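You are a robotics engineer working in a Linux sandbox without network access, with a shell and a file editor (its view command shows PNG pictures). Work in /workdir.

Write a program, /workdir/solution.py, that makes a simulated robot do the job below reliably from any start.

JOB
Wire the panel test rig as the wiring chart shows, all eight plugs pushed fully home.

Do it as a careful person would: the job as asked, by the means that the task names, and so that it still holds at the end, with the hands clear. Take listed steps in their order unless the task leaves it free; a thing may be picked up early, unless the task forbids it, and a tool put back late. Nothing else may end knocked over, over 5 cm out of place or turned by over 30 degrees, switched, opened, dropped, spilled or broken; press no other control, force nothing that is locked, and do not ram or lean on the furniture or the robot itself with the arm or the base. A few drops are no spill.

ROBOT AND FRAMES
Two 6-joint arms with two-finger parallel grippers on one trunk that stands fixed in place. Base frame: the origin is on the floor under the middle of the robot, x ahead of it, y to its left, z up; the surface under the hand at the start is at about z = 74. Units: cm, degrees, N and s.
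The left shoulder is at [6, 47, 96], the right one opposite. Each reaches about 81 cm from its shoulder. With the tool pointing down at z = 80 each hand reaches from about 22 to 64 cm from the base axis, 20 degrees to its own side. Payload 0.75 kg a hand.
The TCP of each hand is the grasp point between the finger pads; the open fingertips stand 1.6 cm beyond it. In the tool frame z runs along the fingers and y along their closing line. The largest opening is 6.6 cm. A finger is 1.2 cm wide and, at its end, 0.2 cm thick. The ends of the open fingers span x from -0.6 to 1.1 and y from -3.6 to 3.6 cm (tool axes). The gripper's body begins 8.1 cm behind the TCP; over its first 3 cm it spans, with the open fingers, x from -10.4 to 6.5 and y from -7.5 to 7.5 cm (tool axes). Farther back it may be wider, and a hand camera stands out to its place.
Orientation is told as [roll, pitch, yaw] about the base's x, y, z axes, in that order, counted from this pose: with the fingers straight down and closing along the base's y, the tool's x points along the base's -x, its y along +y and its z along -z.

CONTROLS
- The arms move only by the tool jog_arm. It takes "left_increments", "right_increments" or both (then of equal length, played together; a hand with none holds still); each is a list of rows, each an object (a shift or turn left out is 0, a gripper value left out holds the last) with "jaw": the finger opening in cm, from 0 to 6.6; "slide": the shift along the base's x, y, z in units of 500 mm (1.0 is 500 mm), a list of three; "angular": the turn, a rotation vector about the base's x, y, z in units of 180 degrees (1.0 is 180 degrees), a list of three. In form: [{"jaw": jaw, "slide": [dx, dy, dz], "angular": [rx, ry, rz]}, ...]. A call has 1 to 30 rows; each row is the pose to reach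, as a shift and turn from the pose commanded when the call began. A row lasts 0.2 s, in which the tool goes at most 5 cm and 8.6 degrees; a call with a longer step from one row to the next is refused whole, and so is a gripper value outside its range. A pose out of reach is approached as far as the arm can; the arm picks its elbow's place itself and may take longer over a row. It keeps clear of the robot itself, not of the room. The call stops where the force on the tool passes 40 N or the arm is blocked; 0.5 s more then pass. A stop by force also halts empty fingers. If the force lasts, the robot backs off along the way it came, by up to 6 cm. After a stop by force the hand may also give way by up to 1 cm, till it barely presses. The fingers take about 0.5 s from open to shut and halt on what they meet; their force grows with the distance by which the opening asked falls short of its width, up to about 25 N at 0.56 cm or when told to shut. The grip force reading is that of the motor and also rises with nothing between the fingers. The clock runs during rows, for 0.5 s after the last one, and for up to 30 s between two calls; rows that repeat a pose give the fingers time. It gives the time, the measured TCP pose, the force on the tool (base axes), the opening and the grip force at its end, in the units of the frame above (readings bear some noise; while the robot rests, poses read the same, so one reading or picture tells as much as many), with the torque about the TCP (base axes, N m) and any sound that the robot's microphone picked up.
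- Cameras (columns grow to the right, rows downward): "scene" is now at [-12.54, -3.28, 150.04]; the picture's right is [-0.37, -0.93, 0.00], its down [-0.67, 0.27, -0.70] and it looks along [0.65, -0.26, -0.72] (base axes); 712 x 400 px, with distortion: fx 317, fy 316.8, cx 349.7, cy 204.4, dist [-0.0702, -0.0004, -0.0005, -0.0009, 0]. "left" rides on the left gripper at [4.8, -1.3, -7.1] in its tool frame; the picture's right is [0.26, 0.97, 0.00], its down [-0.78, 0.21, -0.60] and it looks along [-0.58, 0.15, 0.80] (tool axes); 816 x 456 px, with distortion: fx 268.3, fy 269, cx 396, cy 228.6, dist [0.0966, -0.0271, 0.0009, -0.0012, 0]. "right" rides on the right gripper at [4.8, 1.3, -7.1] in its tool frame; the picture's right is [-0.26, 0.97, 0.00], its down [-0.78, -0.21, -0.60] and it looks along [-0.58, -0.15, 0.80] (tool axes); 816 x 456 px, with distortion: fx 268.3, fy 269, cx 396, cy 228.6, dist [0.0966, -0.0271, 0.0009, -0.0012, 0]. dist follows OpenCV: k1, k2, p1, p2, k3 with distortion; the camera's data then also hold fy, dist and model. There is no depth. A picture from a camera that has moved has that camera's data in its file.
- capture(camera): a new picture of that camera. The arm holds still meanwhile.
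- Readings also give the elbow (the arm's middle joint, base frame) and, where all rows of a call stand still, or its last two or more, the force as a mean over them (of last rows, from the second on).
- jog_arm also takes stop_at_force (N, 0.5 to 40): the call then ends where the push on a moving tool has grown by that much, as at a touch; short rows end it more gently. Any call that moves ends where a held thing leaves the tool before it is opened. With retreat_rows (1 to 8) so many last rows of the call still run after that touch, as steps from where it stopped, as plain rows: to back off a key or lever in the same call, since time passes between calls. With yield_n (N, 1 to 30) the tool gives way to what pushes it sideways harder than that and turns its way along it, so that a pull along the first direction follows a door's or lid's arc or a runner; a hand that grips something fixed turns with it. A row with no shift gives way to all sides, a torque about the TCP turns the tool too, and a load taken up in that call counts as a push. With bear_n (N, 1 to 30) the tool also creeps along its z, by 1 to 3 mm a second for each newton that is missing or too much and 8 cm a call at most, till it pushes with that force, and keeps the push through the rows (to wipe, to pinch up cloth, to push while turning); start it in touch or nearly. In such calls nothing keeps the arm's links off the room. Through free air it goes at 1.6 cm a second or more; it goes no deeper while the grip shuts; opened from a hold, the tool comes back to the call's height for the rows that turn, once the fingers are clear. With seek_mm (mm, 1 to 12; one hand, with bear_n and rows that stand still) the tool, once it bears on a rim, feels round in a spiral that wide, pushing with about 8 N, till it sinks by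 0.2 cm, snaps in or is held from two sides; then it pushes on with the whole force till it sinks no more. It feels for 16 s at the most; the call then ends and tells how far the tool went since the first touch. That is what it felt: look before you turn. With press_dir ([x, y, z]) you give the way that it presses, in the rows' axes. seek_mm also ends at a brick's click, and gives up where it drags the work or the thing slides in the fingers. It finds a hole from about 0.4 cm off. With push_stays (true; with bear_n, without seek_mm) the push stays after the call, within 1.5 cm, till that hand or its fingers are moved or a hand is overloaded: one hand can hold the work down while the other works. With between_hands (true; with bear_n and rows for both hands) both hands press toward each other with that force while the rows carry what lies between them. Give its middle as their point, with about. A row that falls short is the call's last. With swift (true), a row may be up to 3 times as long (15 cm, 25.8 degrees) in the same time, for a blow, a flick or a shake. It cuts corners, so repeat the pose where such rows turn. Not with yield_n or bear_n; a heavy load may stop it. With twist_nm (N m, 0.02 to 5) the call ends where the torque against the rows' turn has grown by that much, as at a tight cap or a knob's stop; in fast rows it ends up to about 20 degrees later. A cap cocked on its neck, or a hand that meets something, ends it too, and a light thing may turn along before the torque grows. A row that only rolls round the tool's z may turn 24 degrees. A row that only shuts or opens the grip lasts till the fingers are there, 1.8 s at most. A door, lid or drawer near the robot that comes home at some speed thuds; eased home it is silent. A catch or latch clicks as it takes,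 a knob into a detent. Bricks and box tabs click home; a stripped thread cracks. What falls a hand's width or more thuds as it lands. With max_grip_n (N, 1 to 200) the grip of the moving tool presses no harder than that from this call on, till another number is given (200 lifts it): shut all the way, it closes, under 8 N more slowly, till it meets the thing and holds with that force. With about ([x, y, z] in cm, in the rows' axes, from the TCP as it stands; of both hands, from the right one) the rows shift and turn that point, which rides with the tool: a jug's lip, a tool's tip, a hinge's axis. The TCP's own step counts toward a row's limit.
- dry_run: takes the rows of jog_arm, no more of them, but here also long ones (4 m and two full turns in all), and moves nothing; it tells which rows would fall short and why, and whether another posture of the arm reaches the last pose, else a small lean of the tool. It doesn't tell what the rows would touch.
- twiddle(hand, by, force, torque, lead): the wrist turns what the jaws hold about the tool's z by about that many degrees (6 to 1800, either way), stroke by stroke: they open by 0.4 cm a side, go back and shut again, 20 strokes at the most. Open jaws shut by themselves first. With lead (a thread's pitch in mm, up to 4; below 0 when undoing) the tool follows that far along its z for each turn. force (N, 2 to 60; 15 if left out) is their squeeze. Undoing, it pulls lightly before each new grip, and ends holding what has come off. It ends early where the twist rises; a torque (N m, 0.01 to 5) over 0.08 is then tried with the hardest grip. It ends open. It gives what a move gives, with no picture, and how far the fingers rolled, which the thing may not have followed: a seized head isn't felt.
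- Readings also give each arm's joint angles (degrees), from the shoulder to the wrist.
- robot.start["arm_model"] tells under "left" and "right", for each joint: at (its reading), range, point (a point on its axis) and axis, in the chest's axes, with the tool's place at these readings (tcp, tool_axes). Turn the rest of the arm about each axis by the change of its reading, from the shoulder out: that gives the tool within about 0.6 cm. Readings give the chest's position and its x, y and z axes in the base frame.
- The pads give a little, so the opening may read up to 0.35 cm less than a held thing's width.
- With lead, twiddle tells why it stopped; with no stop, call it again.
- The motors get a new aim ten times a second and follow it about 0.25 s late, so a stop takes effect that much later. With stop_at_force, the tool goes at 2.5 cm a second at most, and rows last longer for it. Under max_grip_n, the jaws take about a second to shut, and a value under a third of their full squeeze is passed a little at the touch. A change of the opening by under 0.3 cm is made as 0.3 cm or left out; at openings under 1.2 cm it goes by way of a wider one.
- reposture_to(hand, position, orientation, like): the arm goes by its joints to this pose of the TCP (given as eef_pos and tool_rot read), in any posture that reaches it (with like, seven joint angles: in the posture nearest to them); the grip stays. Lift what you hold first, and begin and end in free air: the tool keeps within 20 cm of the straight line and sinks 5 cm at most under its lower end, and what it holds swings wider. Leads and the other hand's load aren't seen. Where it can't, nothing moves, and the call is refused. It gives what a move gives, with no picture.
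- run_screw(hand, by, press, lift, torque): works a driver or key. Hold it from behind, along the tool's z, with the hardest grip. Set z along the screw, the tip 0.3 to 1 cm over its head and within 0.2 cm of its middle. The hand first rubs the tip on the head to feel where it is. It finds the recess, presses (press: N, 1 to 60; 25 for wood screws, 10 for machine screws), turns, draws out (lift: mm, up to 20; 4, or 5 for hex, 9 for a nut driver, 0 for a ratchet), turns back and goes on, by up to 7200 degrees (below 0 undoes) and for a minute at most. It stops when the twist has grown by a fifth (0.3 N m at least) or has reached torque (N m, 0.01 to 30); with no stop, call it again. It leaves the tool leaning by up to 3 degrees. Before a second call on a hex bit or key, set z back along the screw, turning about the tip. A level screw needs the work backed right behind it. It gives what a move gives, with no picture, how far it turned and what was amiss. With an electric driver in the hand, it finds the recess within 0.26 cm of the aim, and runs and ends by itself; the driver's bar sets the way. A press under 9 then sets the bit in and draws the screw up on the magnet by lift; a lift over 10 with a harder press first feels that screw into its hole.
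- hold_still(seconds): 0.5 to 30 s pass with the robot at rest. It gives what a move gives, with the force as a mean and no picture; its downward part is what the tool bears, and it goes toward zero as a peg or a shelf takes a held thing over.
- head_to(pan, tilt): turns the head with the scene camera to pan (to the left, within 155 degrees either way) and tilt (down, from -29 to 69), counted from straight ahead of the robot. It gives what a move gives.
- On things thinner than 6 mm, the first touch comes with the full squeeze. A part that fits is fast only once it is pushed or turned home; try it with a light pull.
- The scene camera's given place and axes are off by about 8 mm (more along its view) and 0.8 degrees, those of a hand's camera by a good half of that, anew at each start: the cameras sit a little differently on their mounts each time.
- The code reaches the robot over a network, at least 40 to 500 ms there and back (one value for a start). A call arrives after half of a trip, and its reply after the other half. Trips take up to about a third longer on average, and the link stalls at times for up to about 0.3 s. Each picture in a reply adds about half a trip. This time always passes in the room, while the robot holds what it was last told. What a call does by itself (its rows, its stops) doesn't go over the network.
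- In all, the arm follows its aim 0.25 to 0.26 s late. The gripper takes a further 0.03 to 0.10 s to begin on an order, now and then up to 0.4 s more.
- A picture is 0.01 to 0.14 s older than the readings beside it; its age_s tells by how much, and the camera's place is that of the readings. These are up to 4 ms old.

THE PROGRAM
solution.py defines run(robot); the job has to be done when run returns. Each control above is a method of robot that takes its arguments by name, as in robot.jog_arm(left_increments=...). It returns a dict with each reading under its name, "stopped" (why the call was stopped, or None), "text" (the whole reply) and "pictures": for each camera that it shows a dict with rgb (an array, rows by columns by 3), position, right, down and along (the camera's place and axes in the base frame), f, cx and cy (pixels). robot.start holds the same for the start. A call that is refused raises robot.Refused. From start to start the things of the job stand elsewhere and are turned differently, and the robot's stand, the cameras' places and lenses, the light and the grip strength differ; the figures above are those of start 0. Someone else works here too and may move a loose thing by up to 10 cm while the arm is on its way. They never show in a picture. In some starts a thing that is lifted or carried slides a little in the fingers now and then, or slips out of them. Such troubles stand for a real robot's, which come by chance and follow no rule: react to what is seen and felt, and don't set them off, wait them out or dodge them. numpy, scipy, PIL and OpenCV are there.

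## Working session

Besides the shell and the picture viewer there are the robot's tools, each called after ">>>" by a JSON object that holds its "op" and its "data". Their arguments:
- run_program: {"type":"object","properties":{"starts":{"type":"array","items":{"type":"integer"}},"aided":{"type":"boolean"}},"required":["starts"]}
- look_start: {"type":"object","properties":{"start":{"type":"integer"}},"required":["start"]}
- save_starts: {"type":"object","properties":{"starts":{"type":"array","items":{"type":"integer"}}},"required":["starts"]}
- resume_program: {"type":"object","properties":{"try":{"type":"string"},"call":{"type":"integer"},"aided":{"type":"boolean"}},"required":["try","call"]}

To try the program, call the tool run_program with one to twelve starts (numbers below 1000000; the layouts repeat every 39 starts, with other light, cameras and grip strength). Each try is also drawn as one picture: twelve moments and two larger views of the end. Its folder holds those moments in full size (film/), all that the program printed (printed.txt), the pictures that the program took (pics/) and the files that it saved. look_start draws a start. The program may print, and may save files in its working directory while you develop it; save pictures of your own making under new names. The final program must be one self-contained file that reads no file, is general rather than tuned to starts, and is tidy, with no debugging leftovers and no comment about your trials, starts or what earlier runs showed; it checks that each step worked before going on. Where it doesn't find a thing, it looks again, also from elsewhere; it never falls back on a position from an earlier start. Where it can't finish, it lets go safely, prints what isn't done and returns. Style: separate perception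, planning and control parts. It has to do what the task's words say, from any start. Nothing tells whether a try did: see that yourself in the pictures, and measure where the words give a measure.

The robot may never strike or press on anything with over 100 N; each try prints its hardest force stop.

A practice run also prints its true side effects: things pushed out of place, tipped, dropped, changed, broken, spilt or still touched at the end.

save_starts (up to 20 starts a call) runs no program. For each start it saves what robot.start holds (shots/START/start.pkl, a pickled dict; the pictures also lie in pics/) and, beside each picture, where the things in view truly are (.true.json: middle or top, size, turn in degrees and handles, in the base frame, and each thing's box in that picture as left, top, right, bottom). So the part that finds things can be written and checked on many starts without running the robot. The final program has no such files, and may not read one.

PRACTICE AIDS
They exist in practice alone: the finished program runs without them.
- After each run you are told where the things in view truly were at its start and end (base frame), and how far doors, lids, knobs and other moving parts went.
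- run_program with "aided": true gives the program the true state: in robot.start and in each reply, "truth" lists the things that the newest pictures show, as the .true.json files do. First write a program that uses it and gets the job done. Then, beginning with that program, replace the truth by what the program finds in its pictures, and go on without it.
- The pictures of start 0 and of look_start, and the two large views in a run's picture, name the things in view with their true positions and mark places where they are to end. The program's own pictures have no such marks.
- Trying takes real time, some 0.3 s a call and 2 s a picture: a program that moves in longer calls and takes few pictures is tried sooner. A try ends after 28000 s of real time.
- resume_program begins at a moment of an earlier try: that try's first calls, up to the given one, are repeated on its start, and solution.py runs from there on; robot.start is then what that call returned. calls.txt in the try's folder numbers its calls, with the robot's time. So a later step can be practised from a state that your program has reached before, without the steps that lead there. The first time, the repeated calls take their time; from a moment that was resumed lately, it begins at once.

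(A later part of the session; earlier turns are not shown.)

```bash
cd /workdir && cat dev/src/40_arm.py dev/src/50_hand.py
```

```text
# ---- The arms, and how they differ from their readings -------------------------------

class Arm:
    """The kinematics of one arm, in the base frame."""

    def __init__(self, start, side):
        model = start["arm_model"][side]
        chest = frame(np.array(start["chest axes"], float).T, start["chest position"])
        self.used = [i for i, axis in enumerate(model["axis"]) if np.any(axis)]
        axes = np.array(model["axis"])[self.used] @ chest[:3, :3].T
        self.axes = axes / np.linalg.norm(axes, axis=1, keepdims=True)
        self.points = carried(chest, np.array(model["point"])[self.used])
        self.zero = np.radians(model["at"])[self.used]
        self.limits = np.radians(model["range"])[self.used]
        self.tool = chest @ nudged(frame(Rotation.from_matrix(np.array(model["tool_axes"]).T).as_matrix(),
                                         model["tcp"]), np.zeros(6))

    def chain(self, joints):
        """The tool's pose and the joints' axes and points at these joint angles."""
        pose, axes, points = np.eye(4), [], []
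        for axis, point, angle in zip(self.axes, self.points, joints - self.zero):
            axes.append(pose[:3, :3] @ axis)
            points.append(carried(pose, point))
            pose = pose @ hinge(axis, point, angle)
        return pose @ self.tool, np.array(axes), np.array(points)

    def solve(self, tool, joints=None):
        """Joint angles for a tool pose, and the degrees left to the nearest limit (negative: out of reach)."""
        joints = self.zero.copy() if joints is None else joints.copy()
        scale = np.r_[[20.0] * 3, [1.0] * 3]
        for _ in range(40):
            pose, axes, points = self.chain(joints)
            miss = offset(tool, pose) * scale
            if np.abs(miss).max() < 0.01:
                return joints, np.degrees(min((joints - self.limits[:, 0]).min(), (self.limits[:, 1] - joints).min()))
            slopes = np.c_[axes, np.cross(axes, pose[:3, 3] - points)].T * scale[:, None]
            step = np.linalg.solve(slopes.T @ slopes + 0.5 * np.eye(len(joints)), slopes.T @ miss)
            joints += step / max(1.0, np.abs(step).max() / 0.3)
        return joints, -90.0


class Calibration:
    """A Kalman filter for where the rig stands and for each arm's joint offsets, sag and camera seat."""

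    RIG = slice(0, 6)
    ARM = {"left": slice(6, 24), "right": slice(24, 42)}
    ARM_DOUBT = np.r_[np.radians([1.5, 1.5, 1.5, 3, 3, 3]), np.radians([0.1, 1, 1.5, 1.5, 1.5, 0.1]),
                      np.radians([0.3] * 3), [0.15] * 3]
    DRIFT = np.r_[np.radians([0.03, 0.03, 0.03, 0.1, 0.1, 0.1]), np.zeros(12)]
    VIEW_DOUBT = spread(0.08, 0.03)

    def __init__(self, arms, rig):
        self.arms, self.origin = arms, rig
        self.mounts = {side: nominal_mount(side) for side in SIDES}
        self.state = np.zeros(42)
        self.covariance = np.diag(np.r_[np.zeros(6), self.ARM_DOUBT, self.ARM_DOUBT] ** 2)
        self.doubt_rig()

    def doubt_rig(self):
        self.covariance[self.RIG, self.RIG] += spread([0.2, 0.2, 5], [10, 10, 0.5])

    @property
    def rig(self):
        return nudged(self.origin, self.state[self.RIG])

    def camera(self, side, tool, joints, state=None):
        """The camera in the rig's frame when the arm reads this tool pose and these joint angles."""
        state = self.state if state is None else state
        offsets, sag, seat = state[self.ARM[side]].reshape(3, 6)
        _, axes, points = self.arms[side].chain(joints)
        levers = np.cross(axes, carried(tool, [0, 0, -9]) - points)[:, 2] / 50
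        pose = inverse(nudged(self.origin, state[self.RIG]))
        for axis, point, angle in zip(axes, points, offsets + sag * levers):
            pose = pose @ hinge(axis, point, angle)
        return pose @ tool @ nudged(self.mounts[side], seat)

    def fingers(self, side, tool, joints):
        """The true tool frame in the rig's frame for these readings."""
        return self.camera(side, tool, joints) @ inverse(self.mounts[side])

    def reading_for(self, side, fingers, joints=None):
        """The tool pose to read when the fingers are truly there, and the degrees left to a joint limit."""
        tool = self.rig @ fingers
        for _ in range(3):
            joints, margin = self.arms[side].solve(tool, joints)
            tool = tool @ inverse(self.fingers(side, tool, joints)) @ fingers
            if margin == -90:
                joints = None
        return tool, margin

    def expect(self, side, tool, joints, state=None):
        """The camera's expected pose, its slopes by the state, and its covariance."""
        state = self.state if state is None else state
        camera = self.camera(side, tool, joints, state)
        slopes = np.zeros((6, len(state)))
        for i in np.r_[self.RIG, self.ARM[side]]:
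            slopes[:, i] = offset(self.camera(side, tool, joints, state + 1e-5 * np.eye(len(state))[i]), camera) / 1e-5
        return camera, slopes, slopes @ self.covariance @ slopes.T + self.VIEW_DOUBT

    def age(self, side, distance):
        """Allows for the play that an arm picks up as it moves."""
        part = self.ARM[side]
        self.covariance[part, part] += np.diag(self.DRIFT ** 2) * min(distance / 5, 2.0)

    def learn(self, side, tool, joints, camera, covariance):
        """Takes in a camera pose that was fitted to a picture with the expectation as its prior."""
        state = self.state
        for _ in range(3):
            expected, slopes, doubt = self.expect(side, tool, joints, state)
            if state is self.state:
                first_doubt = doubt
            gain = self.covariance @ slopes.T @ np.linalg.inv(doubt)
            state = self.state + gain @ (offset(camera, expected) + slopes @ (state - self.state))
        information = np.linalg.inv(covariance) - np.linalg.inv(first_doubt)
        covariance = np.linalg.inv(information + np.linalg.inv(doubt))
        self.state, self.covariance = state, self.covariance - gain @ (doubt - covariance) @ gain.T


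# ======================================================================================
# Control
# ======================================================================================

class Hand:
    """Moves one hand in the rig's frame and takes its pictures."""

    PLAY = np.radians([0.9, 2.4, 1.5, 0.8, 0.8, 0.8])
    STIFFNESS = np.array([80, 90, 150, 60, 130, 20.0])  # N m a radian

    def __init__(self, robot, side, readings, calibration, fronts):
        self.robot, self.side, self.readings = robot, side, readings
        self.calibration, self.fronts = calibration, fronts
        self.arm = calibration.arms[side]
        self.last_look = self.tool

    def read(self, name):
        return np.array(self.readings[f"{self.side}_{name}"], float)

    @property
    def tool(self):
        return posed(self.read("eef_pos"), *self.read("tool_rot")) @ FINGERS_DOWN

    @property
    def joints(self):
        return np.radians(self.read("joint angles"))[self.arm.used]

    @property
    def gap(self):
        return float(self.read("finger_gap"))

    @property
    def mount(self):
        return self.calibration.mounts[self.side]

    @property
    def fingers(self):
        return self.calibration.fingers(self.side, self.tool, self.joints)

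    def jog(self, steps, jaw=None, **options):
        """Plays pose steps (base axes, each counted from the start of the call)."""
        rows = [{"angular": (step[:3] / np.pi).tolist(), "slide": (step[3:] / 50).tolist()} for step in steps]
        if jaw is not None:
            rows[0]["jaw"] = jaw
        reply = self.robot.jog_arm(**{f"{self.side}_increments": rows}, **options)
        self.readings.update(reply)
        return reply

    def follow(self, tools, jaw=None, pace=3.0, **options):
        """Goes through tool poses (as they are to read) at so many cm a row, easing in and out."""
        corners = np.array([np.zeros(6)] + [offset(tool, self.tool) for tool in tools])
        legs = np.diff(corners, axis=0)
        lengths = np.maximum(np.linalg.norm(legs[:, 3:], axis=1) / pace, np.linalg.norm(legs[:, :3], axis=1) / 0.11)
        way = np.r_[0, np.cumsum(lengths + 1e-6)]
        count = int(np.ceil(way[-1] * 1.25 + 1))
        shares = np.linspace(0, 1, count + 1)[1:]
        shares = shares - 0.25 * np.sin(2 * np.pi * shares) / (2 * np.pi)
        steps = np.stack([np.interp(shares * way[-1], way, column) for column in corners.T], 1)
        steps = np.r_[steps, steps[-1:]]
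        done = np.zeros(6)
        for begin in range(0, len(steps), 30):
            part = steps[begin:begin + 30]
            reply = self.jog([offset(nudged(np.eye(4), step), nudged(np.eye(4), done)) for step in part], jaw, **options)
            if reply["stopped"]:
                break
            done = part[-1]
        return reply

    def move(self, *targets, **options):
        """Takes the fingers through true poses in the rig's frame."""
        return self.follow([self.calibration.reading_for(self.side, target, self.joints)[0] for target in targets],
                           **options)

    def settle(self, target, within=0.08, tries=4):
        """Corrects what friction and sag have left of a move; gives the distance that remains."""
        for attempt in range(tries + 1):
            miss = offset(target, self.fingers)
            distance = np.linalg.norm(miss[3:])
            if attempt == tries or (distance < within and np.linalg.norm(miss[:3]) < np.radians(1)):
                return distance
            self.move(target)

    def slopes(self):
        """How the tool turns and shifts (base axes) for each radian of each joint."""
        pose, axes, points = self.arm.chain(self.joints)
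        return np.c_[axes, np.cross(axes, pose[:3, 3] - points)].T

    def run_up(self, target, direction, **options):
        """Backs off and comes to a pose along a direction, so that friction holds each joint the same way."""
        tool, _ = self.calibration.reading_for(self.side, target, self.joints)
        joints, _ = self.arm.solve(tool, self.joints)
        back, _ = self.arm.solve(shifted(tool, -2.0 * self.calibration.rig[:3, :3] @ direction), joints)
        sweep = np.sign(joints - back) * np.maximum(np.abs(joints - back), self.PLAY)
        return self.follow([self.arm.chain(joints - sweep)[0], tool], pace=1.0, **options)

    def give(self, force):
        """The shift of the command that makes the soft joints push with this force (rig axes)."""
        slopes = self.slopes()
        return slopes @ (slopes[3:].T @ (self.calibration.rig[:3, :3] @ force) / 100 / self.STIFFNESS)

    def grip(self, jaw):
        return self.jog([np.zeros(6)] * 2, jaw)

    def picture(self):
        view = View(self.robot.capture(camera=self.side)["pictures"][self.side], self.gap)
        view.mask_fingers(self.mount)
        return view

    def look(self, plugs=()):
        """A picture with the camera's pose; the box fronts in it refine the calibration."""
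        view = self.picture()
        self.locate(view, plugs)
        return view

    def locate(self, view, plugs=()):
        tool, joints = self.tool, self.joints
        self.calibration.age(self.side, np.linalg.norm(offset(tool, self.last_look)[3:]))
        self.last_look = tool
        expected, _, doubt = self.calibration.expect(self.side, tool, joints)
        solids = [carried(pose, part) for colour, pose in plugs for part in PARTS[colour]]
        dark = self.fronts.darkness(view, view.covered(expected, solids))
        wide = np.sqrt(np.diag(doubt))
        guesses = [expected]
        if wide[3:].max() > 0.5:
            depth = min(2.5 * wide[3], 13)
            guesses = self.fronts.search(view, dark, expected, (min(3 * wide[4] + 1, 18), 5),
                                         np.arange(-depth, depth + 0.5, 1.0), (-6, -3, 0, 3, 6), (-6, 0, 6))[:4]
        camera, covariance, likeness, ink = max((self.fronts.align(view, dark, guess, expected, doubt)
                                                 for guess in guesses), key=lambda fit: fit[2])
        view.likeness, view.ink, view.surprise = likeness, ink, offset(camera, expected)
        view.located = likeness > 0.88 and ink > (0.3 if len(guesses) == 1 else 3)
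        if view.located:
            self.calibration.learn(self.side, tool, joints, camera, covariance)
        view.pose = camera if view.located else expected
```

```bash
cd /workdir && cat dev/rec.py dev/x0.py dev/x3.py dev/t9.py dev/mont.py dev/blob.py
```

```text
import pickle, time
np.set_printoptions(suppress=True,precision=2,linewidth=200)
class Rec:
    def __init__(s,robot):
        s._r=robot; s.start=robot.start; s.Refused=robot.Refused; s.log=[('start',{},s.strip(robot.start))]; s.truth=robot.start.get('truth'); s.n=0
    def strip(s,o): return {k:(v if k!='pictures' else {c:{a:b for a,b in p.items() if a!='rgb'} for c,p in v.items()}) for k,v in o.items()}
    def __getattr__(s,name):
        def f(**kw):
            o=getattr(s._r,name)(**kw); s.log.append((name,kw,s.strip(o))); s.n+=1
            if o.get('truth'): s.truth=o['truth']
            return o
        return f
    def save(s): pickle.dump(s.log,open('log.pkl','wb'))
def deg(d): return np.r_[np.degrees(d[:3]),d[3:]]
def true_plugs(r,rig):
    o=[]
    c=posed((*rig['centre'][:2],75),yaw=rig['yaw']+90)@posed((8.95,0,0))
    for t in r.truth:
        if t['name'].endswith(' plug'):
            k=t['name'].split()[0]; o.append((k,carried(inverse(c),t['centre']),t['yaw']-rig['yaw'],t['tilt']))
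    return o
def grip_pose(pitch,back=1.7,below=0.3):
    # tool in the plug's frame
    R=posed(pitch=pitch)@FINGERS_DOWN
    return shifted(R,np.array([-back,0,-below])-carried(R,FINGERTIP))
def setup(r):
    st=r.start; arms={s:Arm(st,s) for s in SIDES}; C=Calibration(arms,posed((50,-12,75))); F=Fronts(); rd=dict(st)
    H={s:Hand(r,s,rd,C,F) for s in SIDES}
    return C,H
def report(h,v,tag=''): print(f'#{h.robot.n}',tag,'like',round(v.likeness,3),'ink',round(v.ink,1),deg(v.surprise),v.located)
def survey(h,C,ys):
    vs=[]
    for y in ys:
        h.follow([posed((36,y,93),pitch=-20)@FINGERS_DOWN],jaw=6.6); vs.append(h.picture())
        C.mounts[h.side],q=fit_mount(vs,h.side); vs[-1].mask_fingers(h.mount); h.locate(vs[-1]); report(h,vs[-1],f'mount {q:.2f}')
    print('rig',C.rig[:3,3],heading(C.rig))
def pick(h,k,P,pitch,back=1.7,below=.3):
    G=grip_pose(pitch,back,below); gap=KINDS[k].width+2.0
    h.move(shifted(P@G,[0,0,8]),shifted(P@G,[0,0,4]),jaw=gap); v=h.look(); report(h,v,'hover')
    P,q=fit_plug(v,v.pose,k,P,spread([.1,.1,8],[.5,.5,.01]),(14,9,6,4,2,2)); print('plug',P[:3,3],heading(P),q)
    for z in (1.6,.6,0): h.move(shifted(P@G,[0,0,z]),pace=1); print('  down',deg(offset(shifted(P@G,[0,0,z]),h.fingers)))
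    v=h.look(); report(h,v,'down')
    P,q=fit_plug(v,v.pose,k,P,spread([.1,.1,8],[.5,.5,.01])); print('plug',P[:3,3],heading(P),q)
    h.grip(0); print('gap',h.gap,h.read('grip_force'))
    v=h.look([(k,P)]); report(h,v,'shut')
    P,q=fit_plug(v,v.pose,k,P,spread([2,.5,5],[.2,.3,.02])); held=inverse(v.pose@inverse(h.mount))@P; print('plug',deg(offset(P,np.eye(4))),q,'held',deg(offset(G@held,np.eye(4))))
    return held,G
def check(h,k,held,G,tag):
    v=h.look([(k,h.fingers@held)]); report(h,v,tag)
    held2,q=fit_plug(v,h.mount,k,held,spread([2,4,2],[.1,.03,.1])); print('   held',deg(offset(G@held2,np.eye(4))),q,'plug',deg(offset(v.pose@inverse(h.mount)@held2,np.eye(4))),[p[1:] for p in true_plugs(h.robot,RIG) if p[0]==k and p[1][2]>1])
    return held2
def say(h,o,held,tag): print(f'#{h.robot.n}',tag,o['stopped'],deg(offset(h.fingers@held,np.eye(4))),h.read('force'),h.read('moment'),h.gap,[l for l in o['text'].split('\n') if not l.startswith(('left_','right_','time','chest','head')) and 'joints allow' not in l])
X=np.array([1.,0,0])
def insert(h,k,sy,held,G,mode,err=(0,0,0)):
    tip=KINDS[k].tip[0]; at=lambda d: shifted(seated(sy),np.array([-tip-d,0,0])+err)@inverse(held)
    h.move(shifted(h.fingers,[0,0,4]),shifted(at(4.5),[0,0,1]),at(2)); say(h,h.readings,held,'near')
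    say(h,h.run_up(at(1.2),X),held,'run_up'); held=check(h,k,held,G,'before')
    say(h,h.run_up(at(.8),X),held,'run_up')
    say(h,h.move(at(.3),pace=.3),held,'creep')
    if mode=='seek':
        t=h.readings['time']
        o=h.jog([np.zeros(6)]*3,bear_n=20,seek_mm=4,press_dir=list(h.calibration.rig[:3,0])); say(h,o,held,f"seek {o['time']-t:.1f}")
    else:
        say(h,h.move(at(-.3),pace=.3),held,'enter')
        for i in range(6):
            d=h.give(X*4)+np.r_[0,0,0,h.calibration.rig[:3,0]*(.25 if i<3 else 0)]
            o=h.jog([d/2,d,d]); say(h,o,held,'push')
    check(h,k,held,G,'pushed')
    say(h,h.grip(KINDS[k].width+1.5),held,'open')
    h.move(shifted(h.fingers,[-1,0,3]),shifted(h.fingers,[-3,0,7])); v=h.look(); report(h,v); print([p for p in true_plugs(h.robot,RIG) if p[0]==k])
def run(robot):
    global RIG
    r=Rec(robot)
    try:
        RIG=[t for t in r.truth if 'rig' in t['name']][0]
        C,H=setup(r); h=H['right']
        H['left'].follow([posed((34,30,102))@FINGERS_DOWN])
        survey(h,C,[-10,-20,-30])
        for k,y,sy,mode in [('white',-4.5,-7.2,'push'),('white',-13.5,-25,'seek')]:
            held,G=pick(h,k,lying(k,-6.46,y),-20); insert(h,k,sy,held,G,mode)
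        h.follow([posed((34,-30,102))@FINGERS_DOWN]); h=H['left']
        survey(h,C,[10,20])
        for k,y,sy,mode in [('red',4.5,9,'push'),('red',13.5,27.5,'seek')]:
            held,G=pick(h,k,lying(k,-6.46,y),-20); insert(h,k,sy,held,G,mode)
    finally: r.save()
import sys,glob,pickle,time,json; sys.path.insert(0,'dev')
from lib import *
np.set_printoptions(suppress=True,precision=1,linewidth=220,sign=' ',floatmode='fixed')
def grip_pose(pitch,back=1.7,below=0.3):
    R=posed(pitch=pitch)@FINGERS_DOWN
    return shifted(R,np.array([-back,0,-below])-carried(R,FINGERTIP))
def spare(T,side):
    w=carried(T,[0,0,-20]); r=np.hypot(w[0]-6,w[1]-47*SIDES[side]); q=np.radians(68)
    return 30.6*np.sin(q)+np.sqrt(30**2-(96+30.6*np.cos(q)-w[2])**2)-r
L=[]
for s in range(39):
    t=[t for f in glob.glob(f'shots/{s}/pics/*.true.json') for t in json.load(open(f))['things'] if 'rig' in t['name']][0]
    L.append((t['centre'][0],t['centre'][1],t['yaw']+90,s))
pickle.dump(L,open('dev/layouts.pkl','wb'))
for x,y,yaw,s in sorted(L):
    G=posed((x,y,75),yaw=yaw)@posed((8.95,0,0)); o=f'{s:2d} {x:5.1f} {y:5.1f} {yaw:2.0f} '
    def need(P,rolls):
        for pitch,roll in [(20,0),(30,0),(20,15),(30,15),(40,0),(20,30),(30,30),(40,15),(40,30),(50,0)]:
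            if roll>rolls: continue
            a=''.join(h[0].upper() for h in SIDES if spare(G@P@posed(roll=-roll*SIDES[h])@grip_pose(-pitch),h)>0)
            if a: return f'{a:>2}{pitch}/{roll:<2} '
        return '   ---  '
    for k,e in CHART.items():
        for _,sy in e: o+=need(seated(sy),30*KINDS[k].round)
    o+='|'
    for k,py in [('blue',31.5),('blue',22.5),('red',13.5),('red',4.5),('white',-4.5),('yellow',-22.5)]: o+=need(lying(k,-6.46,py),0)
    # shared zone: furthest x at which both reach, pitch 20/30/40
    for p in (20,30,40):
        xs=[px for px in np.arange(-25,-2,.5) if min(spare(posed((x+8.95+px,0,75.6))@grip_pose(-p),h) for h in SIDES)>1.5]; o+=f' {max(xs) if xs else None}'
    print(o)
import sys,glob
from PIL import Image, ImageDraw
def mont(files,out,cols=2,rot=True,scale=1,crop=None):
    ims=[]
    for f in files:
        im=Image.open(f).convert('RGB')
        if rot and 'scene' not in f: im=im.rotate(180)
        if crop: im=im.crop(crop)
        if scale!=1: im=im.resize((int(im.width*scale),int(im.height*scale)),Image.BICUBIC)
        ImageDraw.Draw(im).text((3,3),f.split('/')[-1],fill=(255,0,255))
        ims.append(im)
    w=max(i.width for i in ims);h=max(i.height for i in ims)
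    W=Image.new('RGB',(w*cols,h*((len(ims)+cols-1)//cols)))
    for i,im in enumerate(ims): W.paste(im,(w*(i%cols),h*(i//cols)))
    W.save(out)
if __name__=='__main__':
    import argparse
    a=argparse.ArgumentParser();a.add_argument('out');a.add_argument('files',nargs='+');a.add_argument('-c',type=int,default=2);a.add_argument('-s',type=float,default=1);a.add_argument('--crop');a.add_argument('--norot',action='store_true')
    a=a.parse_args()
    mont(a.files,a.out,a.c,not a.norot,a.s,tuple(map(int,a.crop.split(','))) if a.crop else None)
import cv2,numpy as np,json,glob,sys
from PIL import Image
def load(f):
    im=np.array(Image.open(f).convert('RGB')); c=json.load(open(f[:-4]+'.json')); c['rgb']=im
    for k in ['position','right','down','along','dist']: c[k]=np.array(c[k],float)
    return c
def blobs(im,k=31):
    g=im.astype(np.float32).mean(2); g=cv2.GaussianBlur(g,(0,0),0.6)
    bg=cv2.morphologyEx(g,cv2.MORPH_CLOSE,cv2.getStructuringElement(cv2.MORPH_ELLIPSE,(k,k)))
    d=1-g/np.maximum(bg,1); d[bg<80]=0
    n,l,st,c=cv2.connectedComponentsWithStats((d>0.45).astype(np.uint8))
    return [(c[i],st[i]) for i in range(1,n) if 8<st[i,4]<1500]
if __name__=='__main__':
    fs=sorted(glob.glob('runs/004_start0/pics/0*_right.png'))[1:]
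    ims=[]
    for f in fs:
        im=load(f)['rgb']; B=blobs(im); v=np.ascontiguousarray(im[::-1,::-1])
        for c,st in B:
            if st[4]/(st[2]*st[3])>0.55 and st[4]>15:
                p=(int(815-c[0]),int(455-c[1])); cv2.putText(v,f"{c[0]:.0f},{c[1]:.0f}",(p[0]+5,p[1]+18),0,0.4,(255,0,255),1); cv2.circle(v,p,2,(255,0,255),-1)
        cv2.putText(v,f[-13:],(5,15),0,0.5,(0,255,0),1)
        ims.append(v)
    Image.fromarray(np.vstack([np.hstack(ims[i:i+2]) for i in range(0,10,2)])).save('view/a.png')
```

View /workdir/runs/011_start2/film.png

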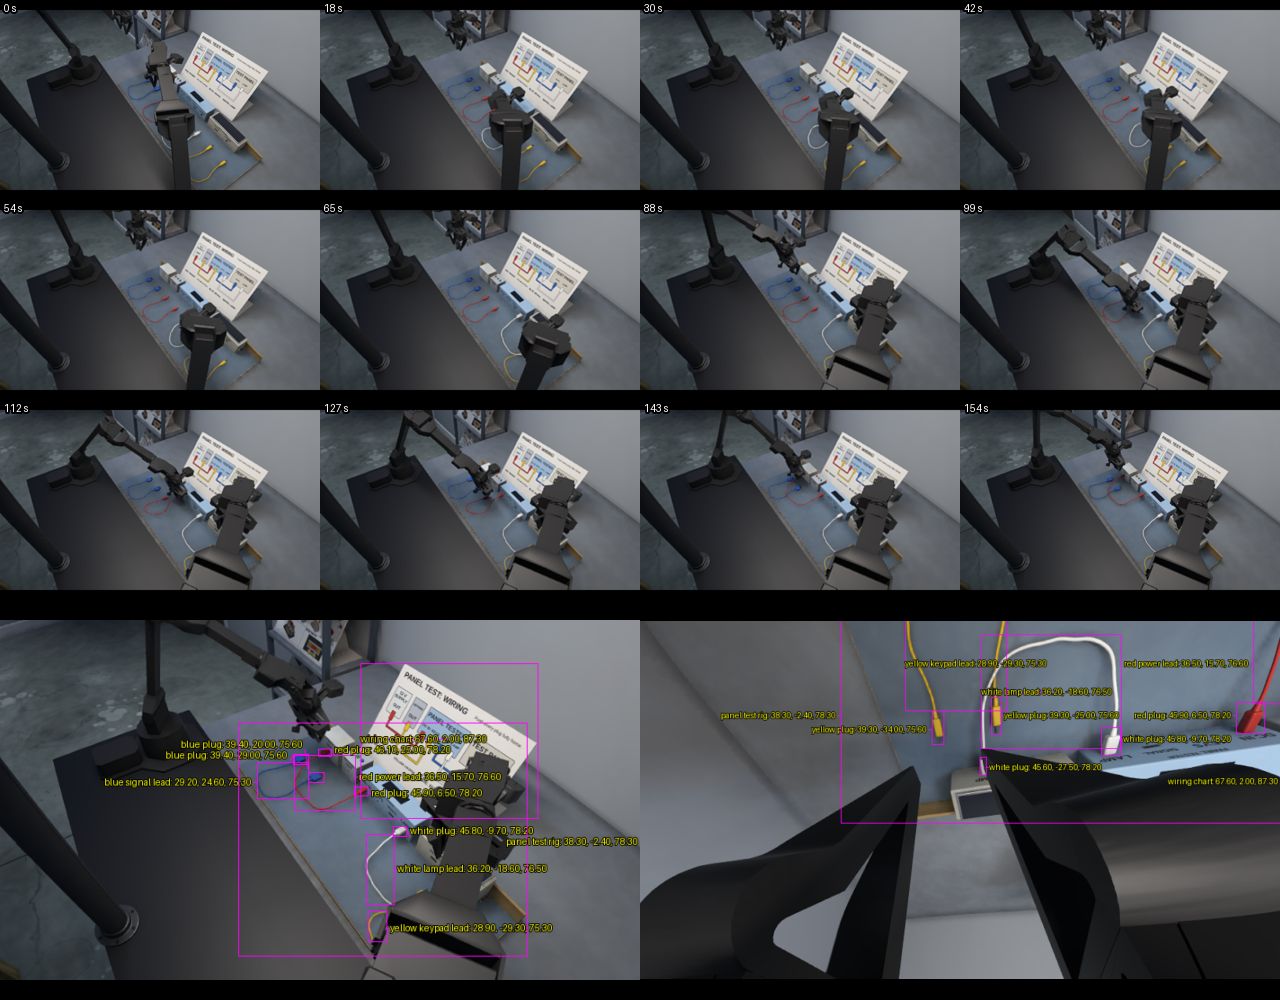

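```bash
cd /workdir && ls runs/011_start2 runs/011_start2/pics | head -80; cat runs/011_start2/printed.txt | head -40; cat shots/0/pics/000_scene.true.json | head -c 3000
```

```text
runs/011_start2:
calls.txt
film
film.png
log.pkl
pics
printed.txt
solution.py

runs/011_start2/pics:
000_left.json
000_left.png
000_right.json
000_right.png
000_scene.json
000_scene.png
003_right.json
003_right.png
006_right.json
006_right.png
008_right.json
008_right.png
011_right.json
011_right.png
016_right.json
016_right.png
018_right.json
018_right.png
022_right.json
022_right.png
034_right.json
034_right.png
038_right.json
038_right.png
040_right.json
040_right.png
045_right.json
045_right.png
047_right.json
047_right.png
052_right.json
052_right.png
057_right.json
057_right.png
060_right.json
060_right.png
064_left.json
064_left.png
067_left.json
067_left.png
070_left.json
070_left.png
075_left.json
075_left.png
077_left.json
077_left.png
081_left.json
081_left.png
093_left.json
093_left.png
096_left.json
096_left.png
099_left.json
099_left.png
103_left.json
103_left.png
106_left.json
106_left.png
109_left.json
109_left.png
114_left.json
114_left.png
118_left.json
118_left.png
#3 mount 0.96 like 0.984 ink 14.2 [-3.   -0.16  2.53  3.43 -9.99 -0.25] True
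#5 mount 0.97 like 0.983 ink 16.5 [ 0.04 -0.01  0.02 -0.22 -0.03  0.01] True
#7 mount 0.98 like 0.984 ink 10.3 [ 0.02 -0.12 -0.05  0.    0.04 -0.01] True
rig [46.62 -3.17 74.86] -0.7244038654827618
#9 hover like 0.993 ink 2.8 [-0.14  0.   -0.16  0.22  0.02 -0.06] True
plug [-6.47 -4.48  0.6 ] -0.369273784509334 0.9097222222222222
  down [ 0.21 -0.08  0.03  0.06 -0.05  0.21]
  down [ 0.03  0.04 -0.14 -0.01 -0.15 -0.38]
  down [-0.33  0.38 -0.3  -0.07 -0.25 -0.11]
#13 down like 0.993 ink 4.6 [ 0.02  0.21  0.04  0.03 -0.06  0.07] True
plug [-6.45 -4.48  0.61] -0.09595389718012184 0.7361111111111112
gap 1.48 32.8
#15 shut like 0.994 ink 2.1 [-0.02  0.03  0.08 -0.02 -0.02  0.03] True
plug [ 0.13 -0.01 -1.57 -6.43 -4.36  0.61] 0.5185185185185185 held [-0.29  0.16 -1.75 -0.02 -0.09 -0.08]
#16 near None [-0.31  0.54 -0.56 -3.62 -7.31  2.86] [-3.9 -4.5  1.9] [-0.03  0.03 -0.13] 1.48 []
#17 run_up None [ 0.03 -0.29  0.39 -1.94 -7.09  3.15] [-4.  -3.3  1.1] [ 0.05 -0.05 -0.03] 1.48 []
#18 before like 0.989 ink 4.8 [ 0.01 -0.26  0.02 -0.01  0.02 -0.06] True
   held [-0.05 -1.08 -1.46 -0.04 -0.08 -0.04] 0.5060240963855421 plug [ 0.3  -1.79  0.69 -1.94 -7.06  3.18] [(array([-3.35, -7.  ,  3.2 ]), 3.0, 91)]
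#19 run_up None [ 0.1   0.32 -0.44 -1.62 -7.31  3.35] [-4.5 -5.2  1.4] [ 0.08 -0.1  -0.05] 1.48 []
#20 creep None [ 0.09  0.14  0.06 -1.26 -7.09  3.11] [-4.8 -5.5  1.5] [ 0.05 -0.01 -0.06] 1.48 []
#21 enter None [-0.1   0.17  0.09 -0.9  -7.29  3.15] [-9.1 -7.   3.3] [ 0.05 -0.1  -0.07] 1.48 []
#22 push None [-0.38  0.3   0.39 -0.61 -7.35  3.18] [-10.4  -6.1   2.6] [-0.09  0.14 -0.03] 1.48 []
#23 push None [-0.38  0.4   0.08 -0.35 -7.3   3.14] [-18.5 -10.2   4.3] [ 0.06  0.06 -0.12] 1.48 []
#24 push None [-0.29  0.21 -0.08  0.06 -7.33  3.15] [-21.2  -9.4   2.5] [-0.06  0.09 -0.22] 1.48 ['heard: snap']
#25 push None [-0.19  0.4  -0.15  0.09 -7.33  3.15] [-28.2 -11.7   2.3] [ 0.05  0.11 -0.06] 1.48 []
#26 push None [-0.28  0.51 -0.39  0.1  -7.33  3.15] [-31.6 -12.    0.7] [ 0.07  0.07 -0.09] 1.48 []
#27 push stopped in row 3 (right hand): the force on the tool passed its limit at 40 N (the readings are from after the stop); the commanded pose is now the measured one [-0.93  0.92 -0.63  0.13 -7.23  3.12] [1.1 2.7 3.3] [-0.06 -0.01  0.02] 1.48 ['stops so far: 1, the hardest at 40 N', 'stopped in row 3 (right hand): the force on the tool passed its limit at 40 N (the readings are from after the stop); the commanded pose is now the measured one']
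#28 pushed like 0.983 ink 5.9 [ 0.04 -0.01  0.02 -0.04 -0.01  0.03] True
   held [ 0.08 -3.7  -1.32 -0.1  -0.05  0.04] 0.875 plug [-0.74 -1.71 -0.45  0.04 -7.21  3.23] [(array([-1.35, -7.2 ,  3.2 ]), 0.0, 90)]
#29 open None [-0.53  0.72 -0.38  0.17 -7.13  3.11] [ 2.1  2.  -0.7] [0.03 0.06 0.02] 3.1 ['stops so far: 1, the hardest at 40 N']
#31  like 0.917 ink 15.4 [ 0.05  0.   -0.04 -0.06 -0.02  0.01] True
[('white', array([-1.35, -7.2 ,  3.2 ]), 0.0, 90), ('white', array([ -7.85, -13.6 ,   0.6 ]), 4.0, 90)]
#33 hover like 0.994 ink 1.4 [ 0.05  0.   -0.03 -0.01  0.01  0.03] True
plug [ -6.48 -13.45   0.6 ] 3.493135241559019 0.9147286821705426
  down [-0.51  0.12  0.39  0.09 -0.04  0.12]
  down [ 0.61 -0.27  0.2   0.21  0.31  0.19]
  down [ 0.33 -0.38 -0.11  0.05 -0.01  0.09]
#37 down like 0.991 ink 1.9 [-0.03  0.06 -0.03  0.04 -0.02 -0.02] True
plug [ -6.49 -13.43   0.6 ] 4.054636413528521 0.7222222222222222
gap 1.48 32.9
{"time_s": 0.0, "things": [{"name": "blue signal lead", "centre": [40.0, 5.8, 75.3], "corners": [[36.3, 10.8, 75.2], [35.6, 1.4, 75.2], [48.0, 1.2, 75.6], [48.0, 10.2, 75.6]], "top_z": 75.6, "box": [225, 254, 270, 301]}, {"name": "blue plug", "centre": [50.2, 10.2, 75.6], "size": [2.6, 1.2, 4.7], "yaw": -90.0, "tilt": 90, "foot_top_z": [75.0, 76.2], "box": [221, 250, 232, 264]}, {"name": "blue plug", "centre": [50.2, 1.2, 75.6], "size": [2.6, 1.2, 4.7], "yaw": -90.0, "tilt": 90, "foot_top_z": [75.0, 76.2], "box": [251, 241, 263, 254]}, {"name": "red power lead", "centre": [40.0, -12.3, 75.3], "corners": [[35.9, -7.5, 75.2], [36.3, -17.3, 75.2], [48.0, -16.8, 75.6], [48.0, -7.8, 75.6]], "top_z": 75.6, "box": [289, 236, 334, 280]}, {"name": "red plug", "centre": [50.2, -7.8, 75.6], "size": [1.3, 1.3, 4.8], "yaw": -90.0, "tilt": 90, "foot_top_z": [75.0, 76.3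], "box": [284, 233, 290, 245]}, {"name": "red plug", "centre": [50.2, -16.8, 75.6], "size": [1.3, 1.3, 4.8], "yaw": -90.0, "tilt": 90, "foot_top_z": [75.0, 76.3], "box": [312, 225, 319, 236]}, {"name": "white lamp lead", "centre": [40.0, -30.2, 75.3], "corners": [[36.3, -25.3, 75.2], [35.6, -34.6, 75.2], [48.0, -34.8, 75.6], [48.0, -25.8, 75.6]], "top_z": 75.6, "box": [346, 219, 390, 259]}, {"name": "white plug", "centre": [50.1, -25.8, 75.6], "size": [1.6, 1.2, 4.7], "yaw": -90.0, "tilt": 90, "foot_top_z": [75.0, 76.2], "box": [338, 216, 347, 228]}, {"name": "white plug", "centre": [50.1, -34.8, 75.6], "size": [1.6, 1.2, 4.7], "yaw": -90.0, "tilt": 90, "foot_top_z": [75.0, 76.2], "box": [365, 208, 373, 219]}, {"name": "yellow keypad lead", "centre": [39.9, -48.2, 75.3], "corners": [[36.2, -43.2, 75.2], [35.6, -52.6, 75.2], [48.0, -52.8, 75.6], [48.0, -43.8, 75.6]], "top_z": 75.6, "box": [396, 203, 442, 240]}, {"name": "yellow plug", "centre": [50.4, -43.8, 75.6], "size": [1.2, 1.2, 5.2], "yaw": -90.0, "tilt": 90, "foot_top_z": [75.0, 76.2], "box": [390, 201, 398, 212]}, {"name": "yellow plug", "centre": [50.4, -52.8, 75.6], "size": [1.2, 1.2, 5.2], "yaw": -90.0, "tilt": 90, "foot_top_z": [75.0, 76.2], "box": [414, 194, 422, 204]}, {"name": "panel test rig", "centre": [49.1, -21.3, 78.3], "size": [80.0, 32.0, 8.6], "yaw": -90.0, "tilt": 0, "foot_top_z": [74.0, 82.6], "box": [193, 160, 468, 322]}]}
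```

```bash
cd /workdir && python3 dev/mont.py view/a.png -c 4 -s 0.5 --crop 0,150,816,456 $(for s in 0 1 2 3 4 5 6 7 8 9 10 11 12 13 14 15 16 17 18 19 20 21 22 23 24 25 26 27; do echo shots/$s/pics/000_right.png; done) && python3 dev/t9.py
```

```text
11  32.8 -12.5  0  L20/0   R20/0   L20/0   R20/0   R20/0   R20/0   R20/0   R20/0  | L20/0   L20/0  LR20/0   R20/0   R20/0   R20/0   -2.5 -2.5 -2.5
22  32.8 -12.5  0  L20/0   R20/0   L20/0   R20/0   R20/0   R20/0   R20/0   R20/0  | L20/0   L20/0  LR20/0   R20/0   R20/0   R20/0   -2.5 -2.5 -2.5
 7  33.7 -16.1 -1  L20/0   R20/0  LR20/0   R20/0   R20/0   R20/0   R20/0   R20/0  | L20/0   L20/0  LR20/0   R20/0   R20/0   R20/0   -2.5 -2.5 -2.5
27  33.8 -16.2  1  L20/0   R20/0  LR20/0   R20/0   R20/0   R20/0   R20/0   R20/0  | L20/0   L20/0  LR20/0   R20/0   R20/0   R20/0   -2.5 -2.5 -2.5
24  33.8 -16.1  0  L20/0   R20/0  LR20/0   R20/0   R20/0   R20/0   R20/0   R20/0  | L20/0   L20/0  LR20/0   R20/0   R20/0   R20/0   -2.5 -2.5 -2.5
34  36.7 -11.0 -1  L20/0   R20/0   L20/0   R20/0   R20/0   R20/0   R20/0   R20/0  | L20/0   L20/0  LR20/0   R20/0   R20/0   R20/0   -3.5 -2.5 -2.5
21  36.7  -2.8  0  L20/0   L20/0   L20/0   L20/0   R20/0   R20/0   R20/0   R20/0  | L20/0   L20/0   L20/0  LR20/0   R20/0   R20/0   -3.5 -2.5 -2.5
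20  36.9 -11.0  2  L20/0   R20/0   L20/0   R20/0   R20/0   R20/0   R20/0   R20/0  | L20/0   L20/0  LR20/0   R20/0   R20/0   R20/0   -4.0 -2.5 -2.5
 4  36.9  -6.8 -2  L20/0   L20/0   L20/0   R20/0   R20/0   R20/0   R20/0   R20/0  | L20/0   L20/0   L20/0  LR20/0   R20/0   R20/0   -4.0 -2.5 -2.5
 9  37.5 -21.3 -3  L20/0   R20/0   R20/0   R20/0   R20/0   R20/0   R20/0   R20/0  | L20/0  LR20/0   R20/0   R20/0   R20/0   R20/0   -4.5 -2.5 -2.5
25  37.8 -17.5  0  L20/0   R20/0  LR20/0   R20/0   R20/0   R20/0   R20/0   R20/0  | L20/0   L20/0   R20/0   R20/0   R20/0   R20/0   -4.5 -2.5 -2.5
18  37.8 -12.5  0  L20/0   R20/0   L20/0   R20/0   R20/0   R20/0   R20/0   R20/0  | L20/0   L20/0  LR20/0   R20/0   R20/0   R20/0   -4.5 -2.5 -2.5
26  37.8 -12.5  0  L20/0   R20/0   L20/0   R20/0   R20/0   R20/0   R20/0   R20/0  | L20/0   L20/0  LR20/0   R20/0   R20/0   R20/0   -4.5 -2.5 -2.5
35  37.8 -12.5  0  L20/0   R20/0   L20/0   R20/0   R20/0   R20/0   R20/0   R20/0  | L20/0   L20/0  LR20/0   R20/0   R20/0   R20/0   -4.5 -2.5 -2.5
12  37.8 -11.0 -1  L20/0   R20/0   L20/0   R20/0   R20/0   R20/0   R20/0   R20/0  | L20/0   L20/0  LR20/0   R20/0   R20/0   R20/0   -4.5 -2.5 -2.5
 2  37.8  -2.5  0  L20/0   L20/0   L20/0   L20/0   R20/0   R20/0   R20/0   R20/0  | L20/0   L20/0   L20/0  LR20/0   R20/0   R20/0   -4.5 -2.5 -2.5
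16  38.2 -12.7 -1  L20/0   R20/0   L20/0   R20/0   R20/0   R20/0   R20/0   R20/0  | L20/0   L20/0  LR20/0   R20/0   R20/0   R20/0   -5.0 -3.0 -2.5
32  38.4 -11.1 -1  L20/0   R20/0   L20/0   R20/0   R20/0   R20/0   R20/0   R20/0  | L20/0   L20/0   L20/0   R20/0   R20/0   R20/0   -5.5 -3.5 -2.5
10  38.5 -16.2 -2  L20/0   R20/0   L20/0   R20/0   R20/0   R20/0   R20/0   R20/0  | L20/0   L20/0   R20/0   R20/0   R20/0   R20/0   -5.5 -3.5 -2.5
 5  39.4 -11.1  0  L20/0   R20/0   L20/0   R20/0   R20/0   R20/0   R20/0   R20/0  | L20/0   L20/0   L20/0   R20/0   R20/0   R20/0   -6.5 -4.5 -3.5
17  41.7 -12.6  1  L20/0   R20/0   L20/0   R20/0   R20/0   R20/0   R20/0   R20/0  | L20/0   L20/0  LR20/0   R20/0   R20/0   R20/0   -8.5 -6.5 -6.0
33  42.0 -22.7  0  L20/0   R20/0   R20/0   R20/0   R20/0   R20/0   R20/0   R20/0  | L20/0  LR20/0   R20/0   R20/0   R20/0   R20/0   -9.0 -7.0 -6.0
28  42.1  -7.2 -1  L20/0   L30/0   L20/0   R20/0   R20/0   R20/0   R20/0   R20/0  | L20/0   L20/0   L20/0   R20/0   R20/0   R20/0   -9.0 -7.0 -6.5
29  42.5  -1.4  0  L20/0   L20/0   L20/0   L30/0   R30/0   R20/0   R20/0   R20/0  | L20/0   L20/0   L20/0   L20/0   R20/0   R20/0   -9.5 -7.5 -6.5
 1  42.7  -7.0 -2  L20/0   L30/0   L20/0   R30/0   R20/0   R20/0   R20/0   R20/0  | L20/0   L20/0   L20/0   R20/0   R20/0   R20/0   -9.5 -7.5 -7.0
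37  42.8  -7.5  0  L20/0   L20/15  L20/0   R20/0   R20/0   R20/0   R20/0   R20/0  | L20/0   L20/0   L20/0   R20/0   R20/0   R20/0   -9.5 -7.5 -7.0
14  42.8  -2.5  0  L20/0   L20/0   L20/0   L20/15  R20/0   R20/0   R20/0   R20/0  | L20/0   L20/0   L20/0   L20/0   R20/0   R20/0   -9.5 -7.5 -7.0
31  46.7 -16.6 -1  L20/0   R20/0   L30/15  R20/0   R20/0   R20/0   R20/0   R20/0  | L20/0   L20/0   R20/0   R20/0   R20/0   R20/0   -13.5 -11.5 -11.0
30  46.9 -16.8 -2  L20/0   R30/0  LR20/30  R20/0   R20/0   R20/0   R20/0   R20/0  | L20/0   L20/0   R30/0   R20/0   R20/0   R20/0   -14.0 -12.0 -11.0
 6  47.0 -22.0 -1  L30/0   R20/0   R20/15  R20/0   R20/0   R20/0   R20/0   R20/0  | L20/0     ---   R20/0   R20/0   R20/0   R20/0   -14.0 -12.0 -11.0
15  47.3 -22.2  1  L30/0   R20/0   R20/15  R20/0   R20/0   R20/0   R20/0   R20/0  | L20/0     ---   R20/0   R20/0   R20/0   R20/0   -14.0 -12.0 -11.5
 8  47.4 -22.0  1  L30/0   R20/0   R20/15  R20/0   R20/0   R20/0   R20/0   R20/0  | L20/0     ---   R20/0   R20/0   R20/0   R20/0   -14.5 -12.5 -11.5
 3  47.8 -22.5  0  L20/15  R20/0   R20/15  R20/0   R20/0   R20/0   R20/0   R20/0  | L20/0     ---   R20/0   R20/0   R20/0   R20/0   -14.5 -12.5 -12.0
38  47.8 -22.5  0  L20/15  R20/0   R20/15  R20/0   R20/0   R20/0   R20/0   R20/0  | L20/0     ---   R20/0   R20/0   R20/0   R20/0   -14.5 -12.5 -12.0
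13  47.8 -17.5  0  L20/0   R20/0  LR20/30  R20/0   R20/0   R20/0   R20/0   R20/0  | L20/0   L20/0   R20/0   R20/0   R20/0   R20/0   -14.5 -12.5 -12.0
36  47.9 -22.5 -2  L30/15  R20/0   R20/15  R20/0   R20/0   R20/0   R20/0   R20/0  | L20/0     ---   R20/0   R20/0   R20/0   R20/0   -15.0 -13.0 -12.0
 0  49.1 -21.3  0  L20/15  R20/0   R30/15  R20/0   R20/0   R20/0   R20/0   R20/0  | L20/0     ---   R20/0   R20/0   R20/0   R20/0   -16.0 -14.0 -13.5
23  49.1 -21.0  2  L30/0   R20/0   R30/15  R20/0   R20/0   R20/0   R20/0   R20/0  | L20/0     ---   R20/0   R20/0   R20/0   R20/0   -16.0 -14.0 -13.5
19  49.9 -21.0  0  L20/15  R20/0   R30/15  R20/0   R20/0   R20/0   R20/0   R20/0  | L20/0     ---   R20/0   R20/0   R20/0   R20/0   -17.0 -15.0 -14.0
```

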